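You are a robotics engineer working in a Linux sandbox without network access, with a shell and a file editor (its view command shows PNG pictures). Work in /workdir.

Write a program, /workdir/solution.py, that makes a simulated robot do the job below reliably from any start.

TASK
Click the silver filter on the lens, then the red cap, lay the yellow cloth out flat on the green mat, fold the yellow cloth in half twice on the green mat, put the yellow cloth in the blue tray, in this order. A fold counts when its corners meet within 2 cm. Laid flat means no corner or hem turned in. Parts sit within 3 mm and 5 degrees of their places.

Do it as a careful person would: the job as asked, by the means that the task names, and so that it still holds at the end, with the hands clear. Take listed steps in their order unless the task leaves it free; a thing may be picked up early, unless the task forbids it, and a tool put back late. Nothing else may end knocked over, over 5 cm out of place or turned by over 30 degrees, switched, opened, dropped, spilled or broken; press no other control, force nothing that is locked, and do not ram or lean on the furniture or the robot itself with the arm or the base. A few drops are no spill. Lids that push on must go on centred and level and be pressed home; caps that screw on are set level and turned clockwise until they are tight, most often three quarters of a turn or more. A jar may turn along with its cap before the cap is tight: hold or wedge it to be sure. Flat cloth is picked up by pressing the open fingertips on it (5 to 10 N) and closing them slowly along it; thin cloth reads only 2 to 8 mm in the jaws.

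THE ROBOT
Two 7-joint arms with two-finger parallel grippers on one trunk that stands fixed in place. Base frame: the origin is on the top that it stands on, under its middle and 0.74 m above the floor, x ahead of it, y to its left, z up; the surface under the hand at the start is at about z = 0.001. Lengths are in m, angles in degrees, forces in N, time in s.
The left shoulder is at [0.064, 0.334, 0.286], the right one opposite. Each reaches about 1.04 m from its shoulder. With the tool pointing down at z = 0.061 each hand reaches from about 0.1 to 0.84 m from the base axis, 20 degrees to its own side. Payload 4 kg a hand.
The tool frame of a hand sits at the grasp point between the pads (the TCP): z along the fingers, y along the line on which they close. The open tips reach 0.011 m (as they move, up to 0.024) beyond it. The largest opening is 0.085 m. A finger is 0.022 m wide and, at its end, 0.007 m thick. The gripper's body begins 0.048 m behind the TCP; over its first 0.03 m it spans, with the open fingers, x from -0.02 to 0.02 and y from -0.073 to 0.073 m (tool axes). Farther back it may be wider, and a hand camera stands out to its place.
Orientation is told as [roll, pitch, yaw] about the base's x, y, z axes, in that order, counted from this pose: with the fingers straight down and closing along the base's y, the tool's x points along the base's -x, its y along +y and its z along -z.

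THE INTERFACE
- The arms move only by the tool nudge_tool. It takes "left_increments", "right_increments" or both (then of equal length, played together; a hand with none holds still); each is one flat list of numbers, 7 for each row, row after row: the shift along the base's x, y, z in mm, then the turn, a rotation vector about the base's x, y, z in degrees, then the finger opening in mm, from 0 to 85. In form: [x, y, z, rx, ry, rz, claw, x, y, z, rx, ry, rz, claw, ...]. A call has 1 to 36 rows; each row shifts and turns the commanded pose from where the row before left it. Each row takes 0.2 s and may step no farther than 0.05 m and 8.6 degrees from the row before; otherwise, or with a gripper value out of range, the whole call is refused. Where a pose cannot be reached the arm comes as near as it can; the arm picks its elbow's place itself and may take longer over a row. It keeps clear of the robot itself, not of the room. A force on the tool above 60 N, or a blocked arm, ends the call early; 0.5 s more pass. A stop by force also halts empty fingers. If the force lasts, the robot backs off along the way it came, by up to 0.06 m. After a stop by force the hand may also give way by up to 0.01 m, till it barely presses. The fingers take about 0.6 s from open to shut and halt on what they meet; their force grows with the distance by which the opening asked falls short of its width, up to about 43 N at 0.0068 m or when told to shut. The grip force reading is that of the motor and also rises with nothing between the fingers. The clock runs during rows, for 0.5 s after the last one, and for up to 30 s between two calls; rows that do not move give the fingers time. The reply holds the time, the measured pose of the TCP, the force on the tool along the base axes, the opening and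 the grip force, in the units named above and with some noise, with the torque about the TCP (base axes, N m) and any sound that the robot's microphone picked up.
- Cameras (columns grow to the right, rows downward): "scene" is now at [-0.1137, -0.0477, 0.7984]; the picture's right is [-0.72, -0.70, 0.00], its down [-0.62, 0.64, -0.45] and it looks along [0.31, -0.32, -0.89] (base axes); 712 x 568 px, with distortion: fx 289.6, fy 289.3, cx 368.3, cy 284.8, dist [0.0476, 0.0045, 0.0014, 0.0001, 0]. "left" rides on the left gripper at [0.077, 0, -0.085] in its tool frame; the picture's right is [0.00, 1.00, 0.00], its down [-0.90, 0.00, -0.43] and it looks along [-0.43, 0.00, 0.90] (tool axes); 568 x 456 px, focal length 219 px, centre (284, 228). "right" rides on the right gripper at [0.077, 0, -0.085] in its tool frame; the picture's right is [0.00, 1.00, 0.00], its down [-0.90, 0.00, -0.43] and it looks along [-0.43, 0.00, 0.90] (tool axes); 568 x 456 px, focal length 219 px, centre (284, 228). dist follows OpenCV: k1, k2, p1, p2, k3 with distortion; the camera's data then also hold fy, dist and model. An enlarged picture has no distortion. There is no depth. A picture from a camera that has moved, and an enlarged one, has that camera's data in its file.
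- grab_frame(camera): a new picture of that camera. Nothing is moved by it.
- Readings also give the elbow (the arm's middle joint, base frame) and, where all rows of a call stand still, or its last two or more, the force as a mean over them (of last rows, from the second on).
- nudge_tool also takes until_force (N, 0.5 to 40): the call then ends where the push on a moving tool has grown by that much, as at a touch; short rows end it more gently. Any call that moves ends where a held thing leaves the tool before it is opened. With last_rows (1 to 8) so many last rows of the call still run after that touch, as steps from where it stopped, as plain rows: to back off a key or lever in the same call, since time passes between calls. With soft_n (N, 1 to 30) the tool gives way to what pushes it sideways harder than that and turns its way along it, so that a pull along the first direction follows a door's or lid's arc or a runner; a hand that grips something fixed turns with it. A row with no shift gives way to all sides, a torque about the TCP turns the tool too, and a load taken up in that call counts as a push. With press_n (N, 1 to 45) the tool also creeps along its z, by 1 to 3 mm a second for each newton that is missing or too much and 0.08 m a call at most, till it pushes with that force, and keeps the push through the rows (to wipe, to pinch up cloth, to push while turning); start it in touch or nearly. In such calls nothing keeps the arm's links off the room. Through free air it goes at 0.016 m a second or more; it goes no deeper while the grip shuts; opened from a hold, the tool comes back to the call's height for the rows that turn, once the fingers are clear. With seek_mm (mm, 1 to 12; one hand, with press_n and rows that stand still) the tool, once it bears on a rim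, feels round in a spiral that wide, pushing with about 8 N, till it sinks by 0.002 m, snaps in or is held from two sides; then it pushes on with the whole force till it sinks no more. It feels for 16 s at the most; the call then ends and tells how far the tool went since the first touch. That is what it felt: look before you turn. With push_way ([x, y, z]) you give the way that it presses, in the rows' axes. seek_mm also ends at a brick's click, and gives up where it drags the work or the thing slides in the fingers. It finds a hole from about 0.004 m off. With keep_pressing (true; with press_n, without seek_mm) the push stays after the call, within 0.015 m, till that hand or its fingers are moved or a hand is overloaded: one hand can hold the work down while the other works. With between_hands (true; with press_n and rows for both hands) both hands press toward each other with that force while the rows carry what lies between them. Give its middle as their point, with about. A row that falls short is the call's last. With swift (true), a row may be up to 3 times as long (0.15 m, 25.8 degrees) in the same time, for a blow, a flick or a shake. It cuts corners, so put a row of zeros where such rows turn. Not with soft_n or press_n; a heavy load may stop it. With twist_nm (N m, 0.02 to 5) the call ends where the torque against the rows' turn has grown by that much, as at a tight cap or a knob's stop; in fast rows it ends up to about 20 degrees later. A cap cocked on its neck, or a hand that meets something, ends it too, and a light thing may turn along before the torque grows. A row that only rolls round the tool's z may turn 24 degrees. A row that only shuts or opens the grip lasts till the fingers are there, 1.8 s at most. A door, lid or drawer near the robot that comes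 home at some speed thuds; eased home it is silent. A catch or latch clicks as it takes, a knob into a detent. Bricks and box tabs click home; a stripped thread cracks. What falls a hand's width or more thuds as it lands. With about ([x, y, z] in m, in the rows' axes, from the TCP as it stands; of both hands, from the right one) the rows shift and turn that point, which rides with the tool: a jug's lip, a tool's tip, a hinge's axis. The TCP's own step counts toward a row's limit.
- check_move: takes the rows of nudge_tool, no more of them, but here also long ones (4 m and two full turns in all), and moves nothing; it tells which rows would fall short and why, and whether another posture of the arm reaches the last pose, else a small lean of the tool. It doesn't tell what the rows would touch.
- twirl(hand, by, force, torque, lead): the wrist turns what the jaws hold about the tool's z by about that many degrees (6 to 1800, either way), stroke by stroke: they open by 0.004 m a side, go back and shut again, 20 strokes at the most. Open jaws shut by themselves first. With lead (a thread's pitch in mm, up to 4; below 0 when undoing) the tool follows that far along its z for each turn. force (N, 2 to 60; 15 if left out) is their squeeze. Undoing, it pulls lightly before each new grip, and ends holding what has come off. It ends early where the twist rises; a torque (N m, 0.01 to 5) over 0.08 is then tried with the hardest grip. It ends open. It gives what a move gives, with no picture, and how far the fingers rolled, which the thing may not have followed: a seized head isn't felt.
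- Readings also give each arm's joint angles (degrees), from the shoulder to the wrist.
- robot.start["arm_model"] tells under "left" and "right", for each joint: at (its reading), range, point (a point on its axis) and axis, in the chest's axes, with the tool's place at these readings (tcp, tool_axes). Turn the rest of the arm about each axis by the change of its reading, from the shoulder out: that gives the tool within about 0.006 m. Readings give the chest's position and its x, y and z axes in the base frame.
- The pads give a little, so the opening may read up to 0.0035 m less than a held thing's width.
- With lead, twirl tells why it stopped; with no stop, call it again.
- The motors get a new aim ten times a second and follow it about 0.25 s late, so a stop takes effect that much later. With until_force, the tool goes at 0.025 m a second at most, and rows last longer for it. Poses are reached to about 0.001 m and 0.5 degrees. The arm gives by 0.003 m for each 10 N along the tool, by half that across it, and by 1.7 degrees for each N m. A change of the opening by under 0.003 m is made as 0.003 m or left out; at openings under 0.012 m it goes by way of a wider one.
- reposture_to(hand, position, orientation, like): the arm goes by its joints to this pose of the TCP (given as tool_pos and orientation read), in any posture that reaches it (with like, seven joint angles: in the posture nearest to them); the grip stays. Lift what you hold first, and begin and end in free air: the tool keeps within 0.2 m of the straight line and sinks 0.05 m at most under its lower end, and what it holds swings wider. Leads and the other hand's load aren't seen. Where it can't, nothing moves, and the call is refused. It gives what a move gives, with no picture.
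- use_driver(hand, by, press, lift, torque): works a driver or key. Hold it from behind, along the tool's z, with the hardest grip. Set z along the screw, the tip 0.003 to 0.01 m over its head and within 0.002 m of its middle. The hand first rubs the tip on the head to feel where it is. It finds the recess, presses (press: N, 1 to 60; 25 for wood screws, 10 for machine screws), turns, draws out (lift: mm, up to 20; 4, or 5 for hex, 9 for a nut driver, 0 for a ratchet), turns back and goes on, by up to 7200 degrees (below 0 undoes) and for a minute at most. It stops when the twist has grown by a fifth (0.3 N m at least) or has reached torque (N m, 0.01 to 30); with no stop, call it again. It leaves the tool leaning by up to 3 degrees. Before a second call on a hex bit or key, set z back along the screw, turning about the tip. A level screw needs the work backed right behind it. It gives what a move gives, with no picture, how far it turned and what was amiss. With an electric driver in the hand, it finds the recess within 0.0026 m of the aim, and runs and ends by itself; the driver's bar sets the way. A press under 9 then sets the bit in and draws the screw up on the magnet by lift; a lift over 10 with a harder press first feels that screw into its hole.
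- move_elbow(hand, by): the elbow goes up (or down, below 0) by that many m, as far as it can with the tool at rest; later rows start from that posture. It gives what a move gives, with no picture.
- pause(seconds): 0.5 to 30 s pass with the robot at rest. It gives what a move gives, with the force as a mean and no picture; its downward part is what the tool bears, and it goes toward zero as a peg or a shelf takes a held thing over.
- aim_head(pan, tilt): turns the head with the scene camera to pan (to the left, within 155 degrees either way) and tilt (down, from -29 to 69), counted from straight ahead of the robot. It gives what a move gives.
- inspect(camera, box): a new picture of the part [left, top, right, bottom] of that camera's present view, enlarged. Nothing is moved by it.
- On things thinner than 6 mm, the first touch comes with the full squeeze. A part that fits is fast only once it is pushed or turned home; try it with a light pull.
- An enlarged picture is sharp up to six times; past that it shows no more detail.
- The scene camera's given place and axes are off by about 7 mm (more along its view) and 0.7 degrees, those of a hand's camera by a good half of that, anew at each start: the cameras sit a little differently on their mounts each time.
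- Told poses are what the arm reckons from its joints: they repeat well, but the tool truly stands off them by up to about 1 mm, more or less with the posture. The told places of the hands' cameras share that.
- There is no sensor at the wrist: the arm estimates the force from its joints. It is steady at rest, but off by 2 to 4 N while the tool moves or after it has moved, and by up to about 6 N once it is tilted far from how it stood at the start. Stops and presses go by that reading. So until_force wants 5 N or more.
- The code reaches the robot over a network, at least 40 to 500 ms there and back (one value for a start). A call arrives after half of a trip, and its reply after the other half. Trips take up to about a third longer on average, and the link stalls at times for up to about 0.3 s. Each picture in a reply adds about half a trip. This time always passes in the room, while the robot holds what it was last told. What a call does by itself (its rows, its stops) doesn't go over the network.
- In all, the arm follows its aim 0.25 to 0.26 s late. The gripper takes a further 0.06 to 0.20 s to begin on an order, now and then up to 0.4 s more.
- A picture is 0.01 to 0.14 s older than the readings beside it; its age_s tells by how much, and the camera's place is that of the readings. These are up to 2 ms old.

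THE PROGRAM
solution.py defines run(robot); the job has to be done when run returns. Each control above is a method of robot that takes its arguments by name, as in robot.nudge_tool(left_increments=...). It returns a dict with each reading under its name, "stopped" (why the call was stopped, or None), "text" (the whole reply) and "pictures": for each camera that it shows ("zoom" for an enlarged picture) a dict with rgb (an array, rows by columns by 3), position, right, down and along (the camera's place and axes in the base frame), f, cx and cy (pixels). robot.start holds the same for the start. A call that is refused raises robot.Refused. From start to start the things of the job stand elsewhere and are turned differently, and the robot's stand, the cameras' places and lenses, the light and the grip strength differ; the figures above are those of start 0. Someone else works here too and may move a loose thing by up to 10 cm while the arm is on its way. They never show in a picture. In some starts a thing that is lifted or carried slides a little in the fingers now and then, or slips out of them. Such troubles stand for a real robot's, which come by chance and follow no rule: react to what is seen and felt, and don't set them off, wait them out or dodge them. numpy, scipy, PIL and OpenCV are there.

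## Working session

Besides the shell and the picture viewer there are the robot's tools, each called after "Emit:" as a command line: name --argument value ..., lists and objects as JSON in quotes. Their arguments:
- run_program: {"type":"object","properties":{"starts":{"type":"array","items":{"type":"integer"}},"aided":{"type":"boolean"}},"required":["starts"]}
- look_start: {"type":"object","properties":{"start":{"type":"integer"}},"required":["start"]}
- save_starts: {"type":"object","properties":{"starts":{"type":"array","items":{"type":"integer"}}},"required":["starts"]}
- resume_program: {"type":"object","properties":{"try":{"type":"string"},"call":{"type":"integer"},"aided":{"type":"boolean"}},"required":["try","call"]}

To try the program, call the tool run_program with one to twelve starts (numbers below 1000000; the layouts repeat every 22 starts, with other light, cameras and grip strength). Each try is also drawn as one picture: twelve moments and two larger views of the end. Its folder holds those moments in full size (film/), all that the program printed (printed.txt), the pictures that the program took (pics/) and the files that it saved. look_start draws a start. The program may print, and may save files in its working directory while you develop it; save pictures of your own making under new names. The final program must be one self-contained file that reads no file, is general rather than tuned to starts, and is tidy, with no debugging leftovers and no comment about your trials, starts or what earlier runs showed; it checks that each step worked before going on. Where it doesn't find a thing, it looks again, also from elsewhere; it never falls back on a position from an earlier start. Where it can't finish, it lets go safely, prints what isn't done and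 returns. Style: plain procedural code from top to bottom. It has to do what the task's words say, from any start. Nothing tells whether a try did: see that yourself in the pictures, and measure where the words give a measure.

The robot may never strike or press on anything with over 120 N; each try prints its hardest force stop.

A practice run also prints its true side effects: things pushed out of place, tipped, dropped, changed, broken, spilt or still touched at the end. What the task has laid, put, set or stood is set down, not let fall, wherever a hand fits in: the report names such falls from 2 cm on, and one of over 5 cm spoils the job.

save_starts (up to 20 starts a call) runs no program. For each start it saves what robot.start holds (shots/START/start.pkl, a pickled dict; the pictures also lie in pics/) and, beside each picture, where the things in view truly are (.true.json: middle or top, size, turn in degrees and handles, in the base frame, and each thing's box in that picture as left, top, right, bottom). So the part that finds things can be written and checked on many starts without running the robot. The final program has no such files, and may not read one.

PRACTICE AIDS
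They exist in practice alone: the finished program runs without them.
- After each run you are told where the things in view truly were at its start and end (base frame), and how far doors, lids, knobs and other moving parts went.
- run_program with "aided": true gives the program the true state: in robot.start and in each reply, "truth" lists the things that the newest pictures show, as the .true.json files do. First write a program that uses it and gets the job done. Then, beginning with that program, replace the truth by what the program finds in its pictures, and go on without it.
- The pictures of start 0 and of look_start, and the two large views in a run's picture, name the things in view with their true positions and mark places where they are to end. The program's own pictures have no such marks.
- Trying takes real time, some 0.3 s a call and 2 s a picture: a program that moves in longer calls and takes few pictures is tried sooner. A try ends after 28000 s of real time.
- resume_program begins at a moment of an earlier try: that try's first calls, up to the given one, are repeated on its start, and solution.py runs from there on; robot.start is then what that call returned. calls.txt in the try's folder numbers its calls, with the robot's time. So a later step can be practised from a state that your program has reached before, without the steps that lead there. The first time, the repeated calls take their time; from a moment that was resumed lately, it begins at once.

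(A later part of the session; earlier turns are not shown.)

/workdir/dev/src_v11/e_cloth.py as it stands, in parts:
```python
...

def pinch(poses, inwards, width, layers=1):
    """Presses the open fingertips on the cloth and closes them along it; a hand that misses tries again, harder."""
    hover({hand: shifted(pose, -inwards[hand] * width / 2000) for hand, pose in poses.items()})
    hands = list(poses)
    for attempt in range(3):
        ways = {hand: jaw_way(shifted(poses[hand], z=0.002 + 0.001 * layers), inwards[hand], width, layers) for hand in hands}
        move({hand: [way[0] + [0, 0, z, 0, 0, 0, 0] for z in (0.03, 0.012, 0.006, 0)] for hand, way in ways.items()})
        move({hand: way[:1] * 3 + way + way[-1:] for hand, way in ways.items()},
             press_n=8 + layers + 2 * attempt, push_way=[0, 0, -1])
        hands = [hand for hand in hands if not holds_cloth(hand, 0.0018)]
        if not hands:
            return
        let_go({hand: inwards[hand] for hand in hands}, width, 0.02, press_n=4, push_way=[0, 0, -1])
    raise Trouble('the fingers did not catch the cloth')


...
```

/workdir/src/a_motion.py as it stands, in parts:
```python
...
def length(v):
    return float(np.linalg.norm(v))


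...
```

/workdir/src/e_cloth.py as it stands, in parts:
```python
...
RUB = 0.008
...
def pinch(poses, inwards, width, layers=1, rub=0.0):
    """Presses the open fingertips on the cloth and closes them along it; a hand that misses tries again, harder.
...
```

View /workdir/my/m.png

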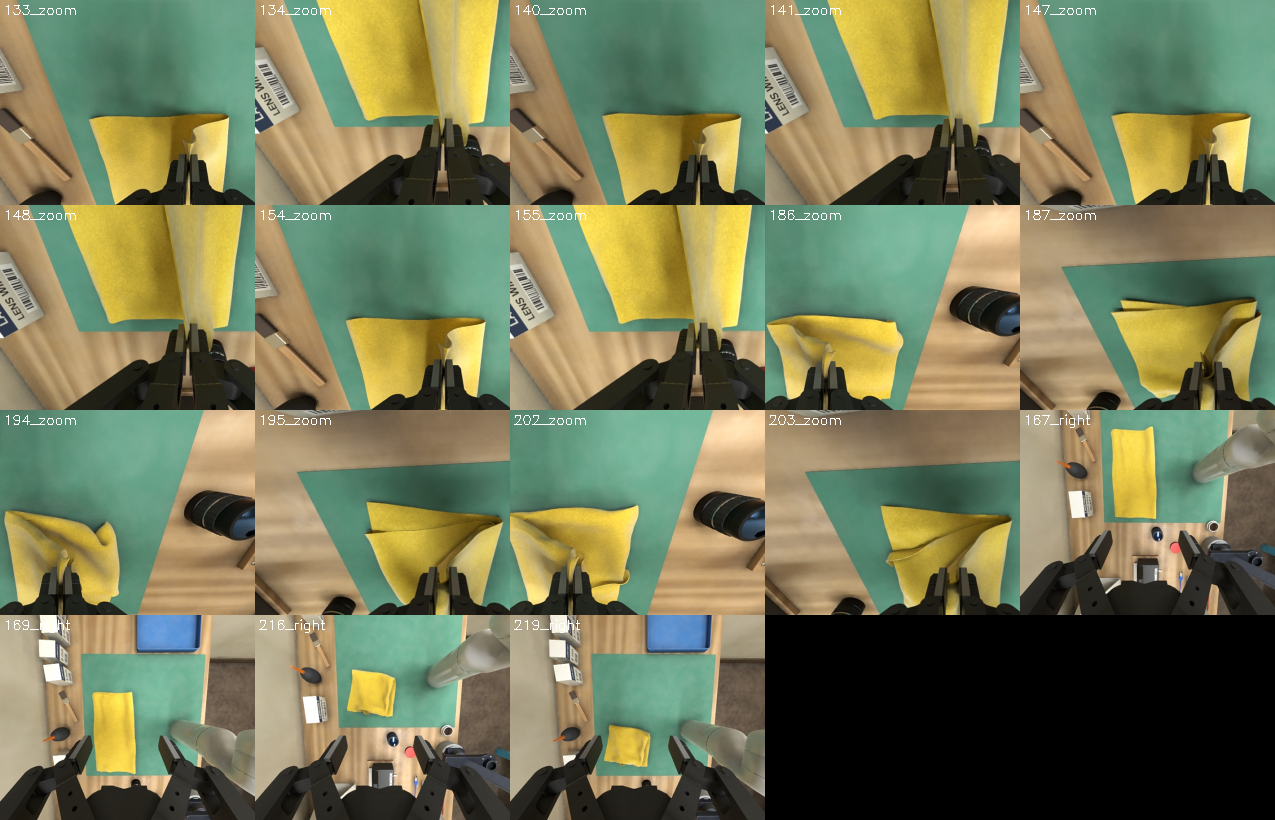

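```bash
cd /workdir; grep -n -i "rub" src/*.py; cat src/e_cloth.py
```

```text
src/e_cloth.py:6:RUB = 0.008
src/e_cloth.py:91:def pinch(poses, inwards, width, layers=1, rub=0.0):
src/e_cloth.py:94:    Before they close, they rub the upper layer inward by `rub`."""
src/e_cloth.py:99:        for hand in hands if rub else ():
src/e_cloth.py:100:            ways[hand][:0] = [ways[hand][0] - [*(part * rub * inwards[hand]), 0, 0, 0, 0, 0] for part in (1, 1, 0.75, 0.5, 0.25)]
src/e_cloth.py:355:    pinch(poses, hem_ways(spots), 62, 2, RUB)


# ---------------------------------------------------------------- holding the cloth

LAYER = 0.85      # the cloth's thickness under the fingertips, in mm
RUB = 0.008
NO_WAY = np.zeros(2)


def surroundings():
    """What the hands must not meet while they work on the mat and over the tray."""
    points = bench['clutter']
    points = points[(outside(bench['mat'], points[:, :2]) > 0.02) & (outside(bench['tray'], points[:, :2]) > 0.02)]
    stack = column([*bench['lens'], 0], [*bench['lens'], STACK_TOP['cap']], 0.025)
    behind_tray = bench['tray'][1] + np.sign(bench['tray'][1] - bench['mat'][1]) * (bench['tray'][4] / 2 + 0.03)
    wall = np.mgrid[-0.2:0.6:0.015, 0:1, 0:0.6:0.015].reshape(3, -1).T + [0, behind_tray, 0]
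    return cKDTree(np.vstack([robot_surfaces(), points, stack, wall]))


def plan_pinches(spots, later=()):
    """A cost and poses for pinching at each hand's spot: a place, the way that the jaws close, and its slack in degrees.

    `later` lists goals, as for `guide`, whose yaws count from these poses."""
    obstacles = surroundings()
    options = {}
    for hand, (place, inward, slack) in spots.items():
        found = []
        for off in np.arange(-slack, slack + 1, 10):
            for yaw in (heading(inward) + off + 90, heading(inward) + off - 90):
                poses = [wound(hand, [*place, 0.002, yaw, *(lean * unit(yaw))]) for lean in range(-36, 37, 3)]
                costs = [max(crowding(hand, [shifted(pose, -back * inward)], obstacles) for back in {0, 0 if slack else 0.018})
                         + crowding(hand, [backed_off(pose, 0.06)], obstacles) + (length(pose[4:]) / 20) ** 2 for pose in poses]
                best = np.argmin(costs)
                extra = (off / 30) ** 2 + ((poses[best][3] - azimuth(hand, poses[best]) - 180) / 180) ** 8
                for goal in later:
                    wanted = {hand: np.array([*goal[hand][:3], poses[best][3] + goal[hand][3], 0, 0])}
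                    there = eased(wanted, wanted, obstacles)[hand]
                    extra += crowding(hand, [there], obstacles) + (length(there - wanted[hand]) / 30) ** 2
                found += [(costs[i] + extra, poses[i]) for i in range(len(poses)) if not slack or (i - best) % 2 == 0]
        options[hand] = sorted(found, key=lambda option: option[0])[:20 if slack else 30]
    choices = [dict(zip(spots, choice)) for choice in product(*options.values())]
    plans = [{hand: pose for hand, (_, pose) in choice.items()} for choice in choices]
    costs = [sum(cost for cost, _ in choice.values()) + 3 * np.sum(strains(plan, obstacles) ** 2) for choice, plan in zip(choices, plans)]
    return min(costs), plans[np.argmin(costs)]


def hem_spot(outline, place, across, bite):
    """The spot for taking all layers of the hem at this place: `bite` inside it, the way that `across` leads."""
    offsets = outline - place
    under_fingers = (np.abs(offsets @ unit(heading(across) + 90)) < 0.012) & (np.abs(offsets @ across) < 0.04)
    return place + (min(offsets[under_fingers] @ across, default=0) + bite) * across, across, 0


def jaw_way(pose, inward, width, layers=0):
    """Poses that shut the jaws step by step on the pose, the inner finger standing still on the cloth.

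    The hand tilts so that the outer finger scrapes along the mat, under the lowest layer."""
    widths = [*np.linspace(width, 12, int(np.ceil((width - 12) / 7)) + 1), 0]
    tilts = np.degrees(np.arcsin(layers * LAYER / (np.maximum(widths, 12) + 7)))
    return [gripping(pose + [*(-inward * width / 2000), -tip_shortfall(width), 0, *(tilt * inward)], width)
            for width, tilt in zip(widths, tilts)]


def holds_cloth(hand, least=0.001):
    return opening[hand] == 0 and least < readings[hand + '_gripper_width'] < 0.025


def apart(poses):
    """The poses, drawn away from each other if the hands would be close."""
    if len(poses) < 2:
        return poses
    between = (poses['left'] - poses['right'])[:2]
    extra = max(0.3 - length(between), 0) / 2 * direction(between)
    return {'right': shifted(poses['right'], -extra), 'left': shifted(poses['left'], extra)}


def hover(poses):
    """Brings the hands over their poses, and makes sure that the cloth still lies as it did."""
    for hand in HANDS:
        if hand not in poses or hand == 'left' and len(poses) == 2:
            park(hand)
    high = apart({hand: backed_off(pose, 0.17) for hand, pose in poses.items()})
    for hand, pose in eased(high, high, surroundings()).items():
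        rise(hand)
        swing(hand, pose)
    move({hand: [gripping(backed_off(pose, 0.07), 48)] for hand, pose in poses.items()})
    if cloth_has_moved():
        raise Trouble('the cloth has been moved')


def pinch(poses, inwards, width, layers=1, rub=0.0):
    """Presses the open fingertips on the cloth and closes them along it; a hand that misses tries again, harder.

    Before they close, they rub the upper layer inward by `rub`."""
    hover({hand: shifted(pose, -inwards[hand] * width / 2000) for hand, pose in poses.items()})
    hands = list(poses)
    for attempt in range(3):
        ways = {hand: jaw_way(shifted(poses[hand], z=0.002 + 0.001 * layers), inwards[hand], width, layers) for hand in hands}
        for hand in hands if rub else ():
            ways[hand][:0] = [ways[hand][0] - [*(part * rub * inwards[hand]), 0, 0, 0, 0, 0] for part in (1, 1, 0.75, 0.5, 0.25)]
        move({hand: [way[0] + [0, 0, z, 0, 0, 0, 0] for z in (0.03, 0.012, 0.006, 0)] for hand, way in ways.items()})
        move({hand: way[:1] * 3 + way + way[-1:] for hand, way in ways.items()},
             press_n=8 + layers + 2 * attempt, push_way=[0, 0, -1])
        hands = [hand for hand in hands if not holds_cloth(hand, 0.0018)]
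        if not hands:
            return
        let_go({hand: inwards[hand] for hand in hands}, width, 0.02, press_n=4, push_way=[0, 0, -1])
    raise Trouble('the fingers did not catch the cloth')


def let_go(inwards, width=46, lift=0.08, **options):
    ways = {hand: jaw_way(where(hand), inward, width)[::-1] for hand, inward in inwards.items()}
    move({hand: way[:1] * 3 + way + way[-1:] for hand, way in ways.items()}, **options)
    guide([{hand: shifted(where(hand), z=lift)[:4] for hand in inwards}], 0.04)


def guide(goals, step=0.016, **options):
    """Takes the hands through the goals: for each hand its fingertips' place, its yaw and, if given, its opening."""
    obstacles = surroundings()
    poses = {hand: where(hand) for hand in goals[0]}
    last, ways = dict(poses), {hand: [] for hand in poses}
    for goal in goals:
        ends = {hand: np.array([*goal[hand][:4], 0, 0], float) for hand in goal}
        count = int(max(length((ends[hand] - last[hand])[:3]) for hand in goal) / 0.06) + 1
        for part in np.arange(1, count + 1) / count:
            wanted = {hand: (last[hand] + part * (ends[hand] - last[hand])) * [1, 1, 1, 1, 0, 0] for hand in goal}
            poses = eased(wanted, poses, obstacles)
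            for hand in ways:
                ways[hand].append(np.append(poses[hand], goal[hand][4:]))
        last = ends
    return move(ways, step, **options)


def carry(goals, step=0.016, **options):
    if not (guide(goals, step, **options) or options) or not all(holds_cloth(hand) for hand in goals[0]):
        raise Trouble('the cloth has slipped from the fingers')


def abreast(middle, z, half, yaws, *width):
    """A goal for both hands, the left one `half` from the middle and the right one opposite."""
    return {hand: [*(middle + sign * half), z, yaws[hand], *width] for hand, sign in zip(HANDS, (-1, 1))}


def held_line():
    """The middle between the hands, the way from there to the left one, and their yaws."""
    right, left = (where(hand) for hand in HANDS)
    return (right[:2] + left[:2]) / 2, (left[:2] - right[:2]) / 2, {'right': right[3], 'left': left[3]}


def clear_hands():
    """Both hands rise, and the left one draws back toward its side."""
    poses = {hand: at_height(where(hand), max(where(hand)[2], 0.18)) for hand in HANDS}
    aside = {'right': poses['right'], 'left': shifted(poses['left'], (0, np.clip(0.1 - poses['left'][1], 0, 0.15)))}
    guide([{hand: pose[:4] for hand, pose in goal.items()} for goal in (poses, aside)], 0.04)


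def put_cloth_down():
    """After a mishap: the hands set down what they still hold, from high up on a slant, so that it does not heap."""
    holding = [hand for hand in HANDS if holds_cloth(hand)]
    if holding and where(holding[0])[2] > 0.09:
        middle, half, yaws = held_line()
        across = unit(heading(half) + 90)
        to_centre = np.array([bench['far'] - SIDE / 2, bench['lane']]) - middle
        guide([abreast(middle + (across @ to_centre + np.copysign(0.12, across @ to_centre)) * across, 0.04, half, yaws)])
    if holding:
        move({hand: [at_height(where(hand), 0.015)] for hand in holding}, 0.02, until_force=10)
    move({hand: [gripping(where(hand), max(opening[hand], 40))] for hand in HANDS})
    clear_hands()


# ---------------------------------------------------------------- laying the cloth flat

NEAREST = 0.074      # how near to the camera mast the cloth can hang
# The held hem's way, as distance ahead and height: the cloth comes to hang free, and the mat combs its other hem forward.
COMBING = [(-0.15, 0.2), (0, 0.34), (-0.005, 0.29), (-0.09, 0.247), (-0.233, 0.17)]


def choose_workplace():
    """Where the cloth is to lie: its far hem, and its middle along y, straight ahead of what stands on the mat."""
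    mat = bench['mat']
    lane = min((0.0, FOOT['right'][1], FOOT['left'][1]), key=lambda y: abs(y - mat[1]))
    edge = mat[0] + mat[3] / 2
    room = (mat[4] - SIDE) / 2 - 0.03
    away = np.sign(mat[1] - bench['lens'][1])
    lane = away * max(away * lane, away * bench['lens'][1] + SIDE / 2 + 0.08)
    bench.update(lane=np.clip(lane, mat[1] - room, mat[1] + room), far=np.clip(NEAREST + SIDE, edge - 0.02, edge - 0.005))


def tip_pairs(outline, spent):
    """Pairs of tips for the right and the left hand, those first that look most like the ends of one hem.

    With each comes whether it is the clean far hem of a cloth that lies well open. Pairs near `spent` places rank lower."""
    pairs = []
    for right, left in permutations(tips_of(outline), 2):
        across = left[0] - right[0]
        turn, span = wrapped(90 - heading(across)), length(across)
        if span > 0.16 and abs(turn) < 100:
            far = area_of(outline) > 0.55 and abs(turn) < 45 and unit(-turn) @ (right[0] - outline.mean(axis=0)) > 0.06
            ready = far and 0.315 < span < 0.365 and all(
                tip[3] and abs(wrapped(heading(tip[1]) + turn - way)) < 22 for tip, way in ((right, 135), (left, 225)))
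            cost = (((span - 0.34) / (0.03 if span > 0.34 else 0.05)) ** 2 + (turn / 70) ** 2 - 4 * far - 3 * ready
                    + sum((max(tip[2] - 90, 0) / 17) ** 2 - 3 * tip[3] for tip in (right, left))
                    + 4 * max(sum(np.linalg.norm(places - [right[0], left[0]], axis=1).max() < 0.09 for places in spent) - 1, 0))
            pairs.append((cost, {'right': right, 'left': left}, ready))
    return [pair[1:] for pair in sorted(pairs, key=lambda pair: pair[0])]


def grip_at(hand, outline, tip, toward):
    """How the hand takes the cloth at a tip: a clean corner by the hem that leads `toward` the other hand, else from above.

    Gives the spot, and how much of the hem the grip gives up."""
    place, inward, _, clean = tip
    along, across = sorted((unit(heading(inward) + bend) for bend in (45, -45)), key=lambda hem: -hem @ toward)
    grips = [(hem_spot(outline, place + 0.028 * along, across, 0.032), 0.028)] if clean else []
    grips += [((place + depth * inward, inward, 40), 0.7 * depth + 0.002) for depth in (0.038, 0.07, 0.095)]
    return next((grip for grip in grips if plan_pinches({hand: grip[0]})[0] < 4), grips[-1])


def hem_ways(spots):
    """The way into the cloth for each hand that takes a hem; a spot with slack is pinched from above."""
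    return {hand: NO_WAY if slack else inward for hand, (_, inward, slack) in spots.items()}


def squared(angle, line):
    """The angle, turned by the least amount that lays it along a line of this heading."""
    return angle + wrapped(2 * (line - angle)) / 2


def lay_along(track, outline, tips):
    """Takes the cloth at two tips, stretches it and carries it through the track's x and z; tells whether they were in reach."""
    across = direction(tips['left'][0] - tips['right'][0])
    spots, turns, taut = {}, {}, SIDE
    for hand, sign in zip(HANDS, (1, -1)):
        spots[hand], inset = grip_at(hand, outline, tips[hand], sign * across)
        turns[hand] = wrapped(90 - squared(heading(across), heading(spots[hand][1]) + 90))
        taut -= inset

    def goals(width, yaws):
        return [abreast(np.array([x, bench['lane']]), z, np.array([0, width / 2]), yaws) for x, z in track]

    cost, poses = plan_pinches(spots, goals(taut, turns)[1::len(track) - 2])
    if cost > 20:
        return False
    pinch(poses, hem_ways(spots), 44)
    middle, half, yaws = held_line()
    carry([abreast(middle, 0.08, half, yaws)])
    if length(half) < taut / 2:
        carry([abreast(middle, 0.08, direction(half) * taut / 2, yaws)], 0.003, until_force=7)
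    carry(goals(2 * length(held_line()[1]) - 0.004, {hand: squared(yaws[hand] + turns[hand], 90) for hand in HANDS}))
    return True


def open_further(outline, spent, laid_out, from_above):
    """Lifts the cloth by two tips till it hangs free and lays it down again; tells whether it was laid out for good.

    A cloth that is ready for it, and was not just laid out, is laid away from the robot. Else it is laid toward the robot,
    on a way that is shallow at first, so that the mat combs the two free corners out to the far side."""
    far, near = bench['far'], max(bench['far'] - SIDE, NEAREST)
    away = [(0.3, 0.3), (near, 0.36), (near, 0.335), (far - 0.045, 0.04), (far - 0.025, 0.012), (far - 0.025, 0.005)]
    toward = [(far + 0.015 + ahead, z) for ahead, z in COMBING] + [(max(far - 0.315, 0.125), 0.015)]
    for tips, ready in tip_pairs(outline, spent[-7:])[:6]:
        if from_above and not ready:
            tips = {hand: (*tip[:3], False) for hand, tip in tips.items()}
        spent.append(np.array([tips[hand][0] for hand in HANDS]))
        if ready and not laid_out and lay_along(away, outline, tips):
            spent.clear()
            let_go(dict.fromkeys(HANDS, unit(180)))
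            return True
        if lay_along(toward, outline, tips):
            spent[-1:] = [np.array([where(hand)[:2] for hand in HANDS])] * 2
            let_go(dict.fromkeys(HANDS, NO_WAY), 48, press_n=4, push_way=[0, 0, -1])
            return False
        spent.pop()
    return untwist(outline)


def untwist(outline):
    """One hand lifts the cloth by a tip till it hangs free, and draws it across the mat."""
    away = np.sign(bench['mat'][1] - bench['lens'][1])
    hand = min(HANDS, key=lambda hand: abs(bench['mat'][1] + 0.15 * away - FOOT[hand][1]))
    for tip in sorted(tips_of(outline), key=lambda tip: tip[2] - 40 * tip[3]):
        spots = {hand: grip_at(hand, outline, tip, tip[1])[0]}
        cost, poses = plan_pinches(spots)
        if cost < 10:
            pinch(poses, hem_ways(spots), 44)
            start = where(hand)
            track = [(0, 0.48), (-0.17, 0.48), (-0.17, 0.43), (-0.04, 0.35), (0.14, 0.21), (0.22, 0.015)]
            goals = [at_height(start, 0.1)[:4]]
            for aside, z in track:
                pose = placed(at_height(start, z), (bench['far'] - 0.17, bench['mat'][1] + away * aside))
                goals.append([*pose[:3], azimuth(hand, pose) + np.clip(start[3] - azimuth(hand, start), 60, 300)])
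            carry([{hand: goal} for goal in goals], 0.02)
            let_go({hand: NO_WAY}, 48, press_n=4, push_way=[0, 0, -1])
            return False
    raise Trouble("the cloth's corners are out of reach")


# ---------------------------------------------------------------- folding

def follow(origin, way, steps):
    """Goals that take the held hem, square to `way`, through steps of distance ahead and height."""
    _, half, yaws = held_line()
    half = length(half) * direction(half - (half @ way) * way)
    yaws = {hand: squared(yaw, heading(half)) for hand, yaw in yaws.items()}
    return [abreast(origin + ahead * way, z, half, yaws) for ahead, z in steps]


def see_free_hem(middle, way, span):
    """The right and the left corner of the hem that lies about here, ahead of the hands, and the flaws of both."""
    across = unit(squared(heading(held_line()[1]), heading(way) + 90))
    places = [middle + sign * span / 2 * across for sign in (-1, 1)]
    return zip(*(see_corner(picture(hand, [*place, 0], 1.5), place, way + direction(place - middle)) for hand, place in zip(HANDS, places)))


def lay_hem(middle, way, overhang):
    """Lays the held hem down at this place and pats it flat; once free, it reaches beyond the fingers by the overhang."""
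    landing = middle - overhang * way
    carry(follow(landing, way, [(-0.07, 0.085), (-0.015, 0.03), (0, 0.016)]))
    let_go(dict.fromkeys(HANDS, -way), 1000 * overhang + 22, 0.027)
    pat = follow(landing, way, [(overhang / 2, z / 1000) for z in (40, 40, 40, 16, 4, 4, 45)])
    guide([{hand: [*pose, 6] for hand, pose in goal.items()} for goal in pat], 0.006)
    clear_hands()


def fold_once(outline):
    """Lifts the cloth by its far hem, lays the free half down with its hem at the far side, and the held half back over it."""
    origin, way = np.array([min(bench['far'] - 0.005, 0.445), bench['lane']]), unit(0)
    right, left = quadrangle(outline)[1:3]
    tips = {hand: (corner, unit(heading(left - right) + bend), 90, True) for hand, corner, bend in zip(HANDS, (right, left), (45, 135))}
    if not lay_along([(origin[0] + ahead, z) for ahead, z in COMBING], outline, tips):
        raise Trouble("the cloth's corners are out of reach")
    for tries in range(4):
        carry(follow(origin, way, ([(-0.1, 0.3)] + COMBING[1:] if tries else []) + [(-0.225, 0.135), (-0.15, 0.105)]))
        (right, left), flaws = see_free_hem(origin, way, SIDE)
        # A corner that stands up seems to lie too far out.
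        errors = [*map(length, flaws), 2 * abs(length(left - right) - 0.343), 0.75 * abs((left - right) @ way)]
        if max(errors) < 0.014 + 0.002 * tries:
            break
    # The upper hem stays a little short: the next fold draws the lower corner in.
    lay_hem((right + left) / 2 - 0.006 * way, unit(heading(left - right) - 90), 0.024)


def fold_again(outline):
    """Folds the strip by its end away from the tray; tells whether that end was in reach.

    The other end is rolled over on the mat, so that its layers do not part."""
    side = np.sign(bench['lane'] - bench['tray'][1])
    near, far = quadrangle(outline)[[3, 2] if side > 0 else [0, 1]]
    along = direction(far - near)
    way = side * unit(heading(along) + 90)
    spots = {hand: hem_spot(outline, place, -way, 0.055) for hand, place in zip(HANDS, (near + 0.024 * along, far - 0.026 * along))}
    cost, poses = plan_pinches(spots)
    if cost > 100:
        return False
    pinch(poses, hem_ways(spots), 62, 2, RUB)

    origin = (near + far) / 2 + 0.012 * way
    rolling = [(0.06, 0.284), (-0.015, 0.286), (-0.1, 0.269), (-0.245, 0.173)]
    carry(follow(origin, way, [(-0.09, 0.03), (-0.16, 0.2)] + rolling))
    for tries in range(3):
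        carry(follow(origin, way, ([(-0.13, 0.345), (-0.1, 0.3)] + rolling if tries else []) + [(-0.225, 0.135), (-0.15, 0.105)]))
        (right, left), (_, flaw) = see_free_hem(origin - 0.025 * way, way, SIDE / 2)
        if length(flaw) < 0.018 and length(left - right) > SIDE / 2 - 0.03:
            break

    along = direction(left - right)
    lay_hem(left - (0.021 + length(held_line()[1])) * along, side * unit(heading(along) + 90), 0.03)
    return True


# ---------------------------------------------------------------- into the tray

def drag_track(start, pointing, tray):
    """Goals that draw the folded cloth by a corner along a diagonal of the tray; the hand turns as the cloth does."""
    toward = np.sign(tray[1] - bench['lane'])
    if tray[0] + 0.18 < bench['far']:
        way = [(0.155, -0.11), (-0.058, 0.078)]
    else:      # No room beyond the tray: the cloth comes in from the near side.
        way = [(-0.1, -0.16), (-0.1, -0.05), (0.056, 0.078)]
    *between, end = (tray[:2] + x * unit(tray[2]) + toward * y * unit(tray[2] + 90) for x, y in way)
    corners = [start, *(place for place in between if toward * (place[1] - start[1]) > 0.02), end]
    goals, turn, tail = [], 0.0, start - 0.155 * pointing
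    for place in np.vstack([np.linspace(a, b, int(length(b - a) / 0.04) + 2)[1:] for a, b in zip(corners, corners[1:])]):
        turn += wrapped(heading(place - tail) - heading(pointing))
        pointing = direction(place - tail)
        tail = place - 0.155 * pointing
        goals.append([*place, min(0.055, 0.02 + length(place - start) / 5, 0.012 + length(place - end) * 0.6), turn])
    return goals


def lies_in_tray():
    tray = bench['tray']
    pic = look_down(max(tray[0], 0.24), tray[1])
    outline = cloth_outline([pic], tray[:2], TRAY_RIM_Z)
    return outline is not None and outside(tray, outline).max() < 0.01


def into_tray(outline):
    """Pinches the tip where the two folds cross and draws the cloth over the rim, so that its layers stay on each other."""
    tray = see_tray()
    hand = min(HANDS, key=lambda hand: abs(length(tray[:2] - FOOT[hand]) - 0.55))
    tip, *beside = quadrangle(outline)[[0, 1, 3] if tray[1] < bench['lane'] else [3, 2, 0]]
    inward = direction(sum(direction(corner - tip) for corner in beside))
    place = tip + 0.024 * inward
    goals = drag_track(place, -inward, tray)
    cost, poses = plan_pinches({hand: (place, unit(heading(inward) + 90), 0)}, [{hand: goal} for goal in goals[2::4] + goals[-1:]])
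    if cost > 40:
        raise Trouble('the cloth or the tray is out of reach')
    pinch(poses, {hand: NO_WAY}, 85)
    if length(where(other(hand))[:2] - tray[:2]) < 0.3:
        swing(other(hand), PARKED[other(hand)] + [0.29, 0, 0.12, 0, 30, 0])
    yaw = where(hand)[3]
    carry([{hand: [*goal[:3], yaw + goal[3]]} for goal in goals], 0.02)
    move({hand: [at_height(where(hand), TRAY_FLOOR_Z + 0.003)]}, 0.009)
    let_go({hand: NO_WAY}, 40)
```

```bash
cd /workdir; cat src/f_main.py; cat dev/mk.sh; wc -l src/*.py
```

```text
# ---------------------------------------------------------------- the job

def fit_part(name):
    shunned = []
    for tries_left in reversed(range(7)):
        try:
            return click_on(name, shunned, half_hidden=tries_left < 5)
        except (Trouble, robot.Refused):
            for hand in HANDS:
                if opening[hand] == 0:
                    set_part_down(hand, where(hand))
                rise(hand)
            if not tries_left:
                raise
            survey()


def put_cloth_away(left_to_do):
    """Looks at the cloth and does what comes next, till it lies folded in the tray."""
    bench['tray'] = find_tray()
    choose_workplace()
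    folds, laid_out = 0, False       # what the cloth should have had done to it by now
    spent, tangled = [], 0
    for round_ in range(30):
        try:
            outline = see_cloth()
            if folds == 2 and lies_folded_twice(outline):
                left_to_do[:] = STEPS[4:]
                into_tray(outline)
                if lies_in_tray():
                    return
            elif folds and lies_folded_once(outline, 0.012 + 0.0005 * round_):
                folds = 2
                if not fold_again(outline):
                    folds = 0
            elif lies_flat(outline, (0.035 if laid_out else 0.005) + 0.002 * round_):
                left_to_do[:], folds, laid_out = STEPS[3:], 1, False
                fold_once(outline)
            else:
                left_to_do[:], folds = STEPS[2:], 0
                tangled = tangled + 1 if area_of(outline) < 0.4 else 0
                laid_out = untwist(outline) if tangled % 4 == 2 else open_further(outline, spent, laid_out, round_ % 3 == 0)
        except (Trouble, robot.Refused):
            laid_out = False
            put_cloth_down()
    raise Trouble('too many tries with the cloth')


STEPS = ['click the filter on the lens', 'click the cap on', 'lay the cloth flat', 'fold the cloth twice',
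         'put the cloth in the tray']


def run(the_robot):
    global robot
    robot = the_robot
    note(robot.start)
    opening.update(dict.fromkeys(HANDS, 85))
    left_to_do = list(STEPS)
    try:
        survey()
        for name in ('filter', 'cap'):
            fit_part(name)
            left_to_do.pop(0)
        put_cloth_away(left_to_do)
    except (Trouble, robot.Refused) as trouble:
        print(f'Stopped, as {trouble}. Not done: {"; ".join(left_to_do)}.')
    for hand in HANDS:
        rise(hand)
#!/bin/bash
# mk.sh [experiment [run whose state is embedded]] : builds solution.py
cd /workdir
if [ -z "$1" ]; then cat src/*.py > solution.py; else cat src/*.py dev/dbg.py dev/$1.py > solution.py; fi
if [ -n "$2" ]; then python3 -c "
import zlib,base64,glob
print('STATE =', base64.b64encode(zlib.compress(open(glob.glob('runs/$2/**/state.pkl', recursive=True)[0],'rb').read())))" >> solution.py; fi
if [ -n "$3" ]; then echo "$3" >> solution.py; fi
python3 -m py_compile solution.py
  185 src/a_motion.py
  182 src/b_camera.py
  346 src/c_parts.py
  182 src/d_cloth_vision.py
  415 src/e_cloth.py
   70 src/f_main.py
 1380 total
```

```bash
cd /workdir; python3 - <<'E'
p='src/e_cloth.py'
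s=open(p).read()
s=s.replace("RUB = 0.008\n","")
s=s.replace("def pinch(poses, inwards, width, layers=1, rub=0.0):","def pinch(poses, inwards, width, layers=1):")
s=s.replace('''tries again, harder.

    Before they close, they rub the upper layer inward by `rub`."""''','''tries again, harder."""''')
s=s.replace('''        for hand in hands if rub else ():
            ways[hand][:0] = [ways[hand][0] - [*(part * rub * inwards[hand]), 0, 0, 0, 0, 0] for part in (1, 1, 0.75, 0.5, 0.25)]
''','')
s=s.replace("62, 2, RUB)","62, 2)")
s=s.replace("if length(flaw) < 0.018 and","if length(flaw) < 0.05 and")
s=s.replace("errors = [*map(length, flaws), 2 * abs(length(left - right) - 0.343), 0.75 * abs((left - right) @ way)]","errors = [*map(length, flaws), 1.5 * abs(length(left - right) - 0.344), 0.55 * abs((left - right) @ way)]")
open(p,'w').write(s)
p='src/f_main.py'
s=open(p).read()
s=s.replace("range(30)","range(26)")
open(p,'w').write(s)
E
grep -n -i "rub" src/*.py; diff dev/src_v11/e_cloth.py src/e_cloth.py; dev/mk.sh; timeout 200 python3 dev/m2.py 118_start11 2>&1 | tail -8
```

```text
31c31
<                          + crowding(hand, [at_height(pose, 0.1)], obstacles) + (length(pose[4:]) / 20) ** 2 for pose in poses]
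---
>                          + crowding(hand, [backed_off(pose, 0.06)], obstacles) + (length(pose[4:]) / 20) ** 2 for pose in poses]
38,39c38,39
<                 found += [(costs[i] + extra, poses[i]) for i in range(best % 2, len(poses), 2)]
<         options[hand] = sorted(found, key=lambda option: option[0])[:20]
---
>                 found += [(costs[i] + extra, poses[i]) for i in range(len(poses)) if not slack or (i - best) % 2 == 0]
>         options[hand] = sorted(found, key=lambda option: option[0])[:20 if slack else 30]
330c330,332
<         if max(*map(length, flaws), SIDE - length(left - right), abs((left - right) @ way) / 2) < 0.014 + 0.002 * tries:
---
>         # A corner that stands up seems to lie too far out.
>         errors = [*map(length, flaws), 1.5 * abs(length(left - right) - 0.344), 0.55 * abs((left - right) @ way)]
>         if max(errors) < 0.014 + 0.002 * tries:
337c339,341
<     """Folds the strip by its end away from the tray; the other end is rolled over on the mat, so that its layers do not part."""
---
>     """Folds the strip by its end away from the tray; tells whether that end was in reach.
> 
>     The other end is rolled over on the mat, so that its layers do not part."""
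344,345c348,349
<     if cost > 40:
<         raise Trouble("the cloth's corners are out of reach")
---
>     if cost > 100:
>         return False
353,354c357,358
<         (right, left), (_, lower) = see_free_hem(origin - 0.025 * way, way, SIDE / 2)
<         if length(lower) < 0.05 and length(left - right) > SIDE / 2 - 0.03:
---
>         (right, left), (_, flaw) = see_free_hem(origin - 0.025 * way, way, SIDE / 2)
>         if length(flaw) < 0.05 and length(left - right) > SIDE / 2 - 0.03:
357,358d360
<     # The corners go midway between those of the two free layers. A lower one that does not show falls a little short.
<     aim = left + (lower if 0.005 < length(lower) < 0.05 else -0.011 * way) / 2
360c362,363
<     lay_hem(aim - (0.021 + length(held_line()[1])) * along, side * unit(heading(along) + 90), 0.031)
---
>     lay_hem(left - (0.021 + length(held_line()[1])) * along, side * unit(heading(along) + 90), 0.03)
>     return True
369c372
<         way = [(0.13, -0.13), (-0.069, 0.069)]
---
>         way = [(0.155, -0.11), (-0.058, 0.078)]
   mock [[298, -415, -8, 225, 0, 0, 85], [330, 280, 330, 90, 0, 0, 6]] strain 0.0
   mock [[298, -415, 5, 225, 0, 0, 0], [330, 280, 330, 90, 0, 0, 6]] strain 0.0
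   mock [[311, -624, 55, 258, 0, 0, 0], [330, 280, 330, 90, 0, 0, 6]] strain 0.0
   mock [[223, -802, 55, 243, 4, -1, 0], [330, 280, 330, 90, 0, 0, 6]] strain 0.0
   mock [[103, -907, 12, 230, 0, -3, 0], [330, 280, 330, 90, 0, 0, 6]] strain 0.0
   mock [[103, -907, 7, 230, 0, -3, 0], [330, 280, 330, 90, 0, 0, 6]] strain 0.0
   mock [[103, -907, 6, 230, 0, -3, 40], [330, 280, 330, 90, 0, 0, 6]] strain 0.0
   mock [[103, -907, 86, 230, 0, -1, 40], [330, 280, 330, 90, 0, 0, 6]] strain 0.0
```

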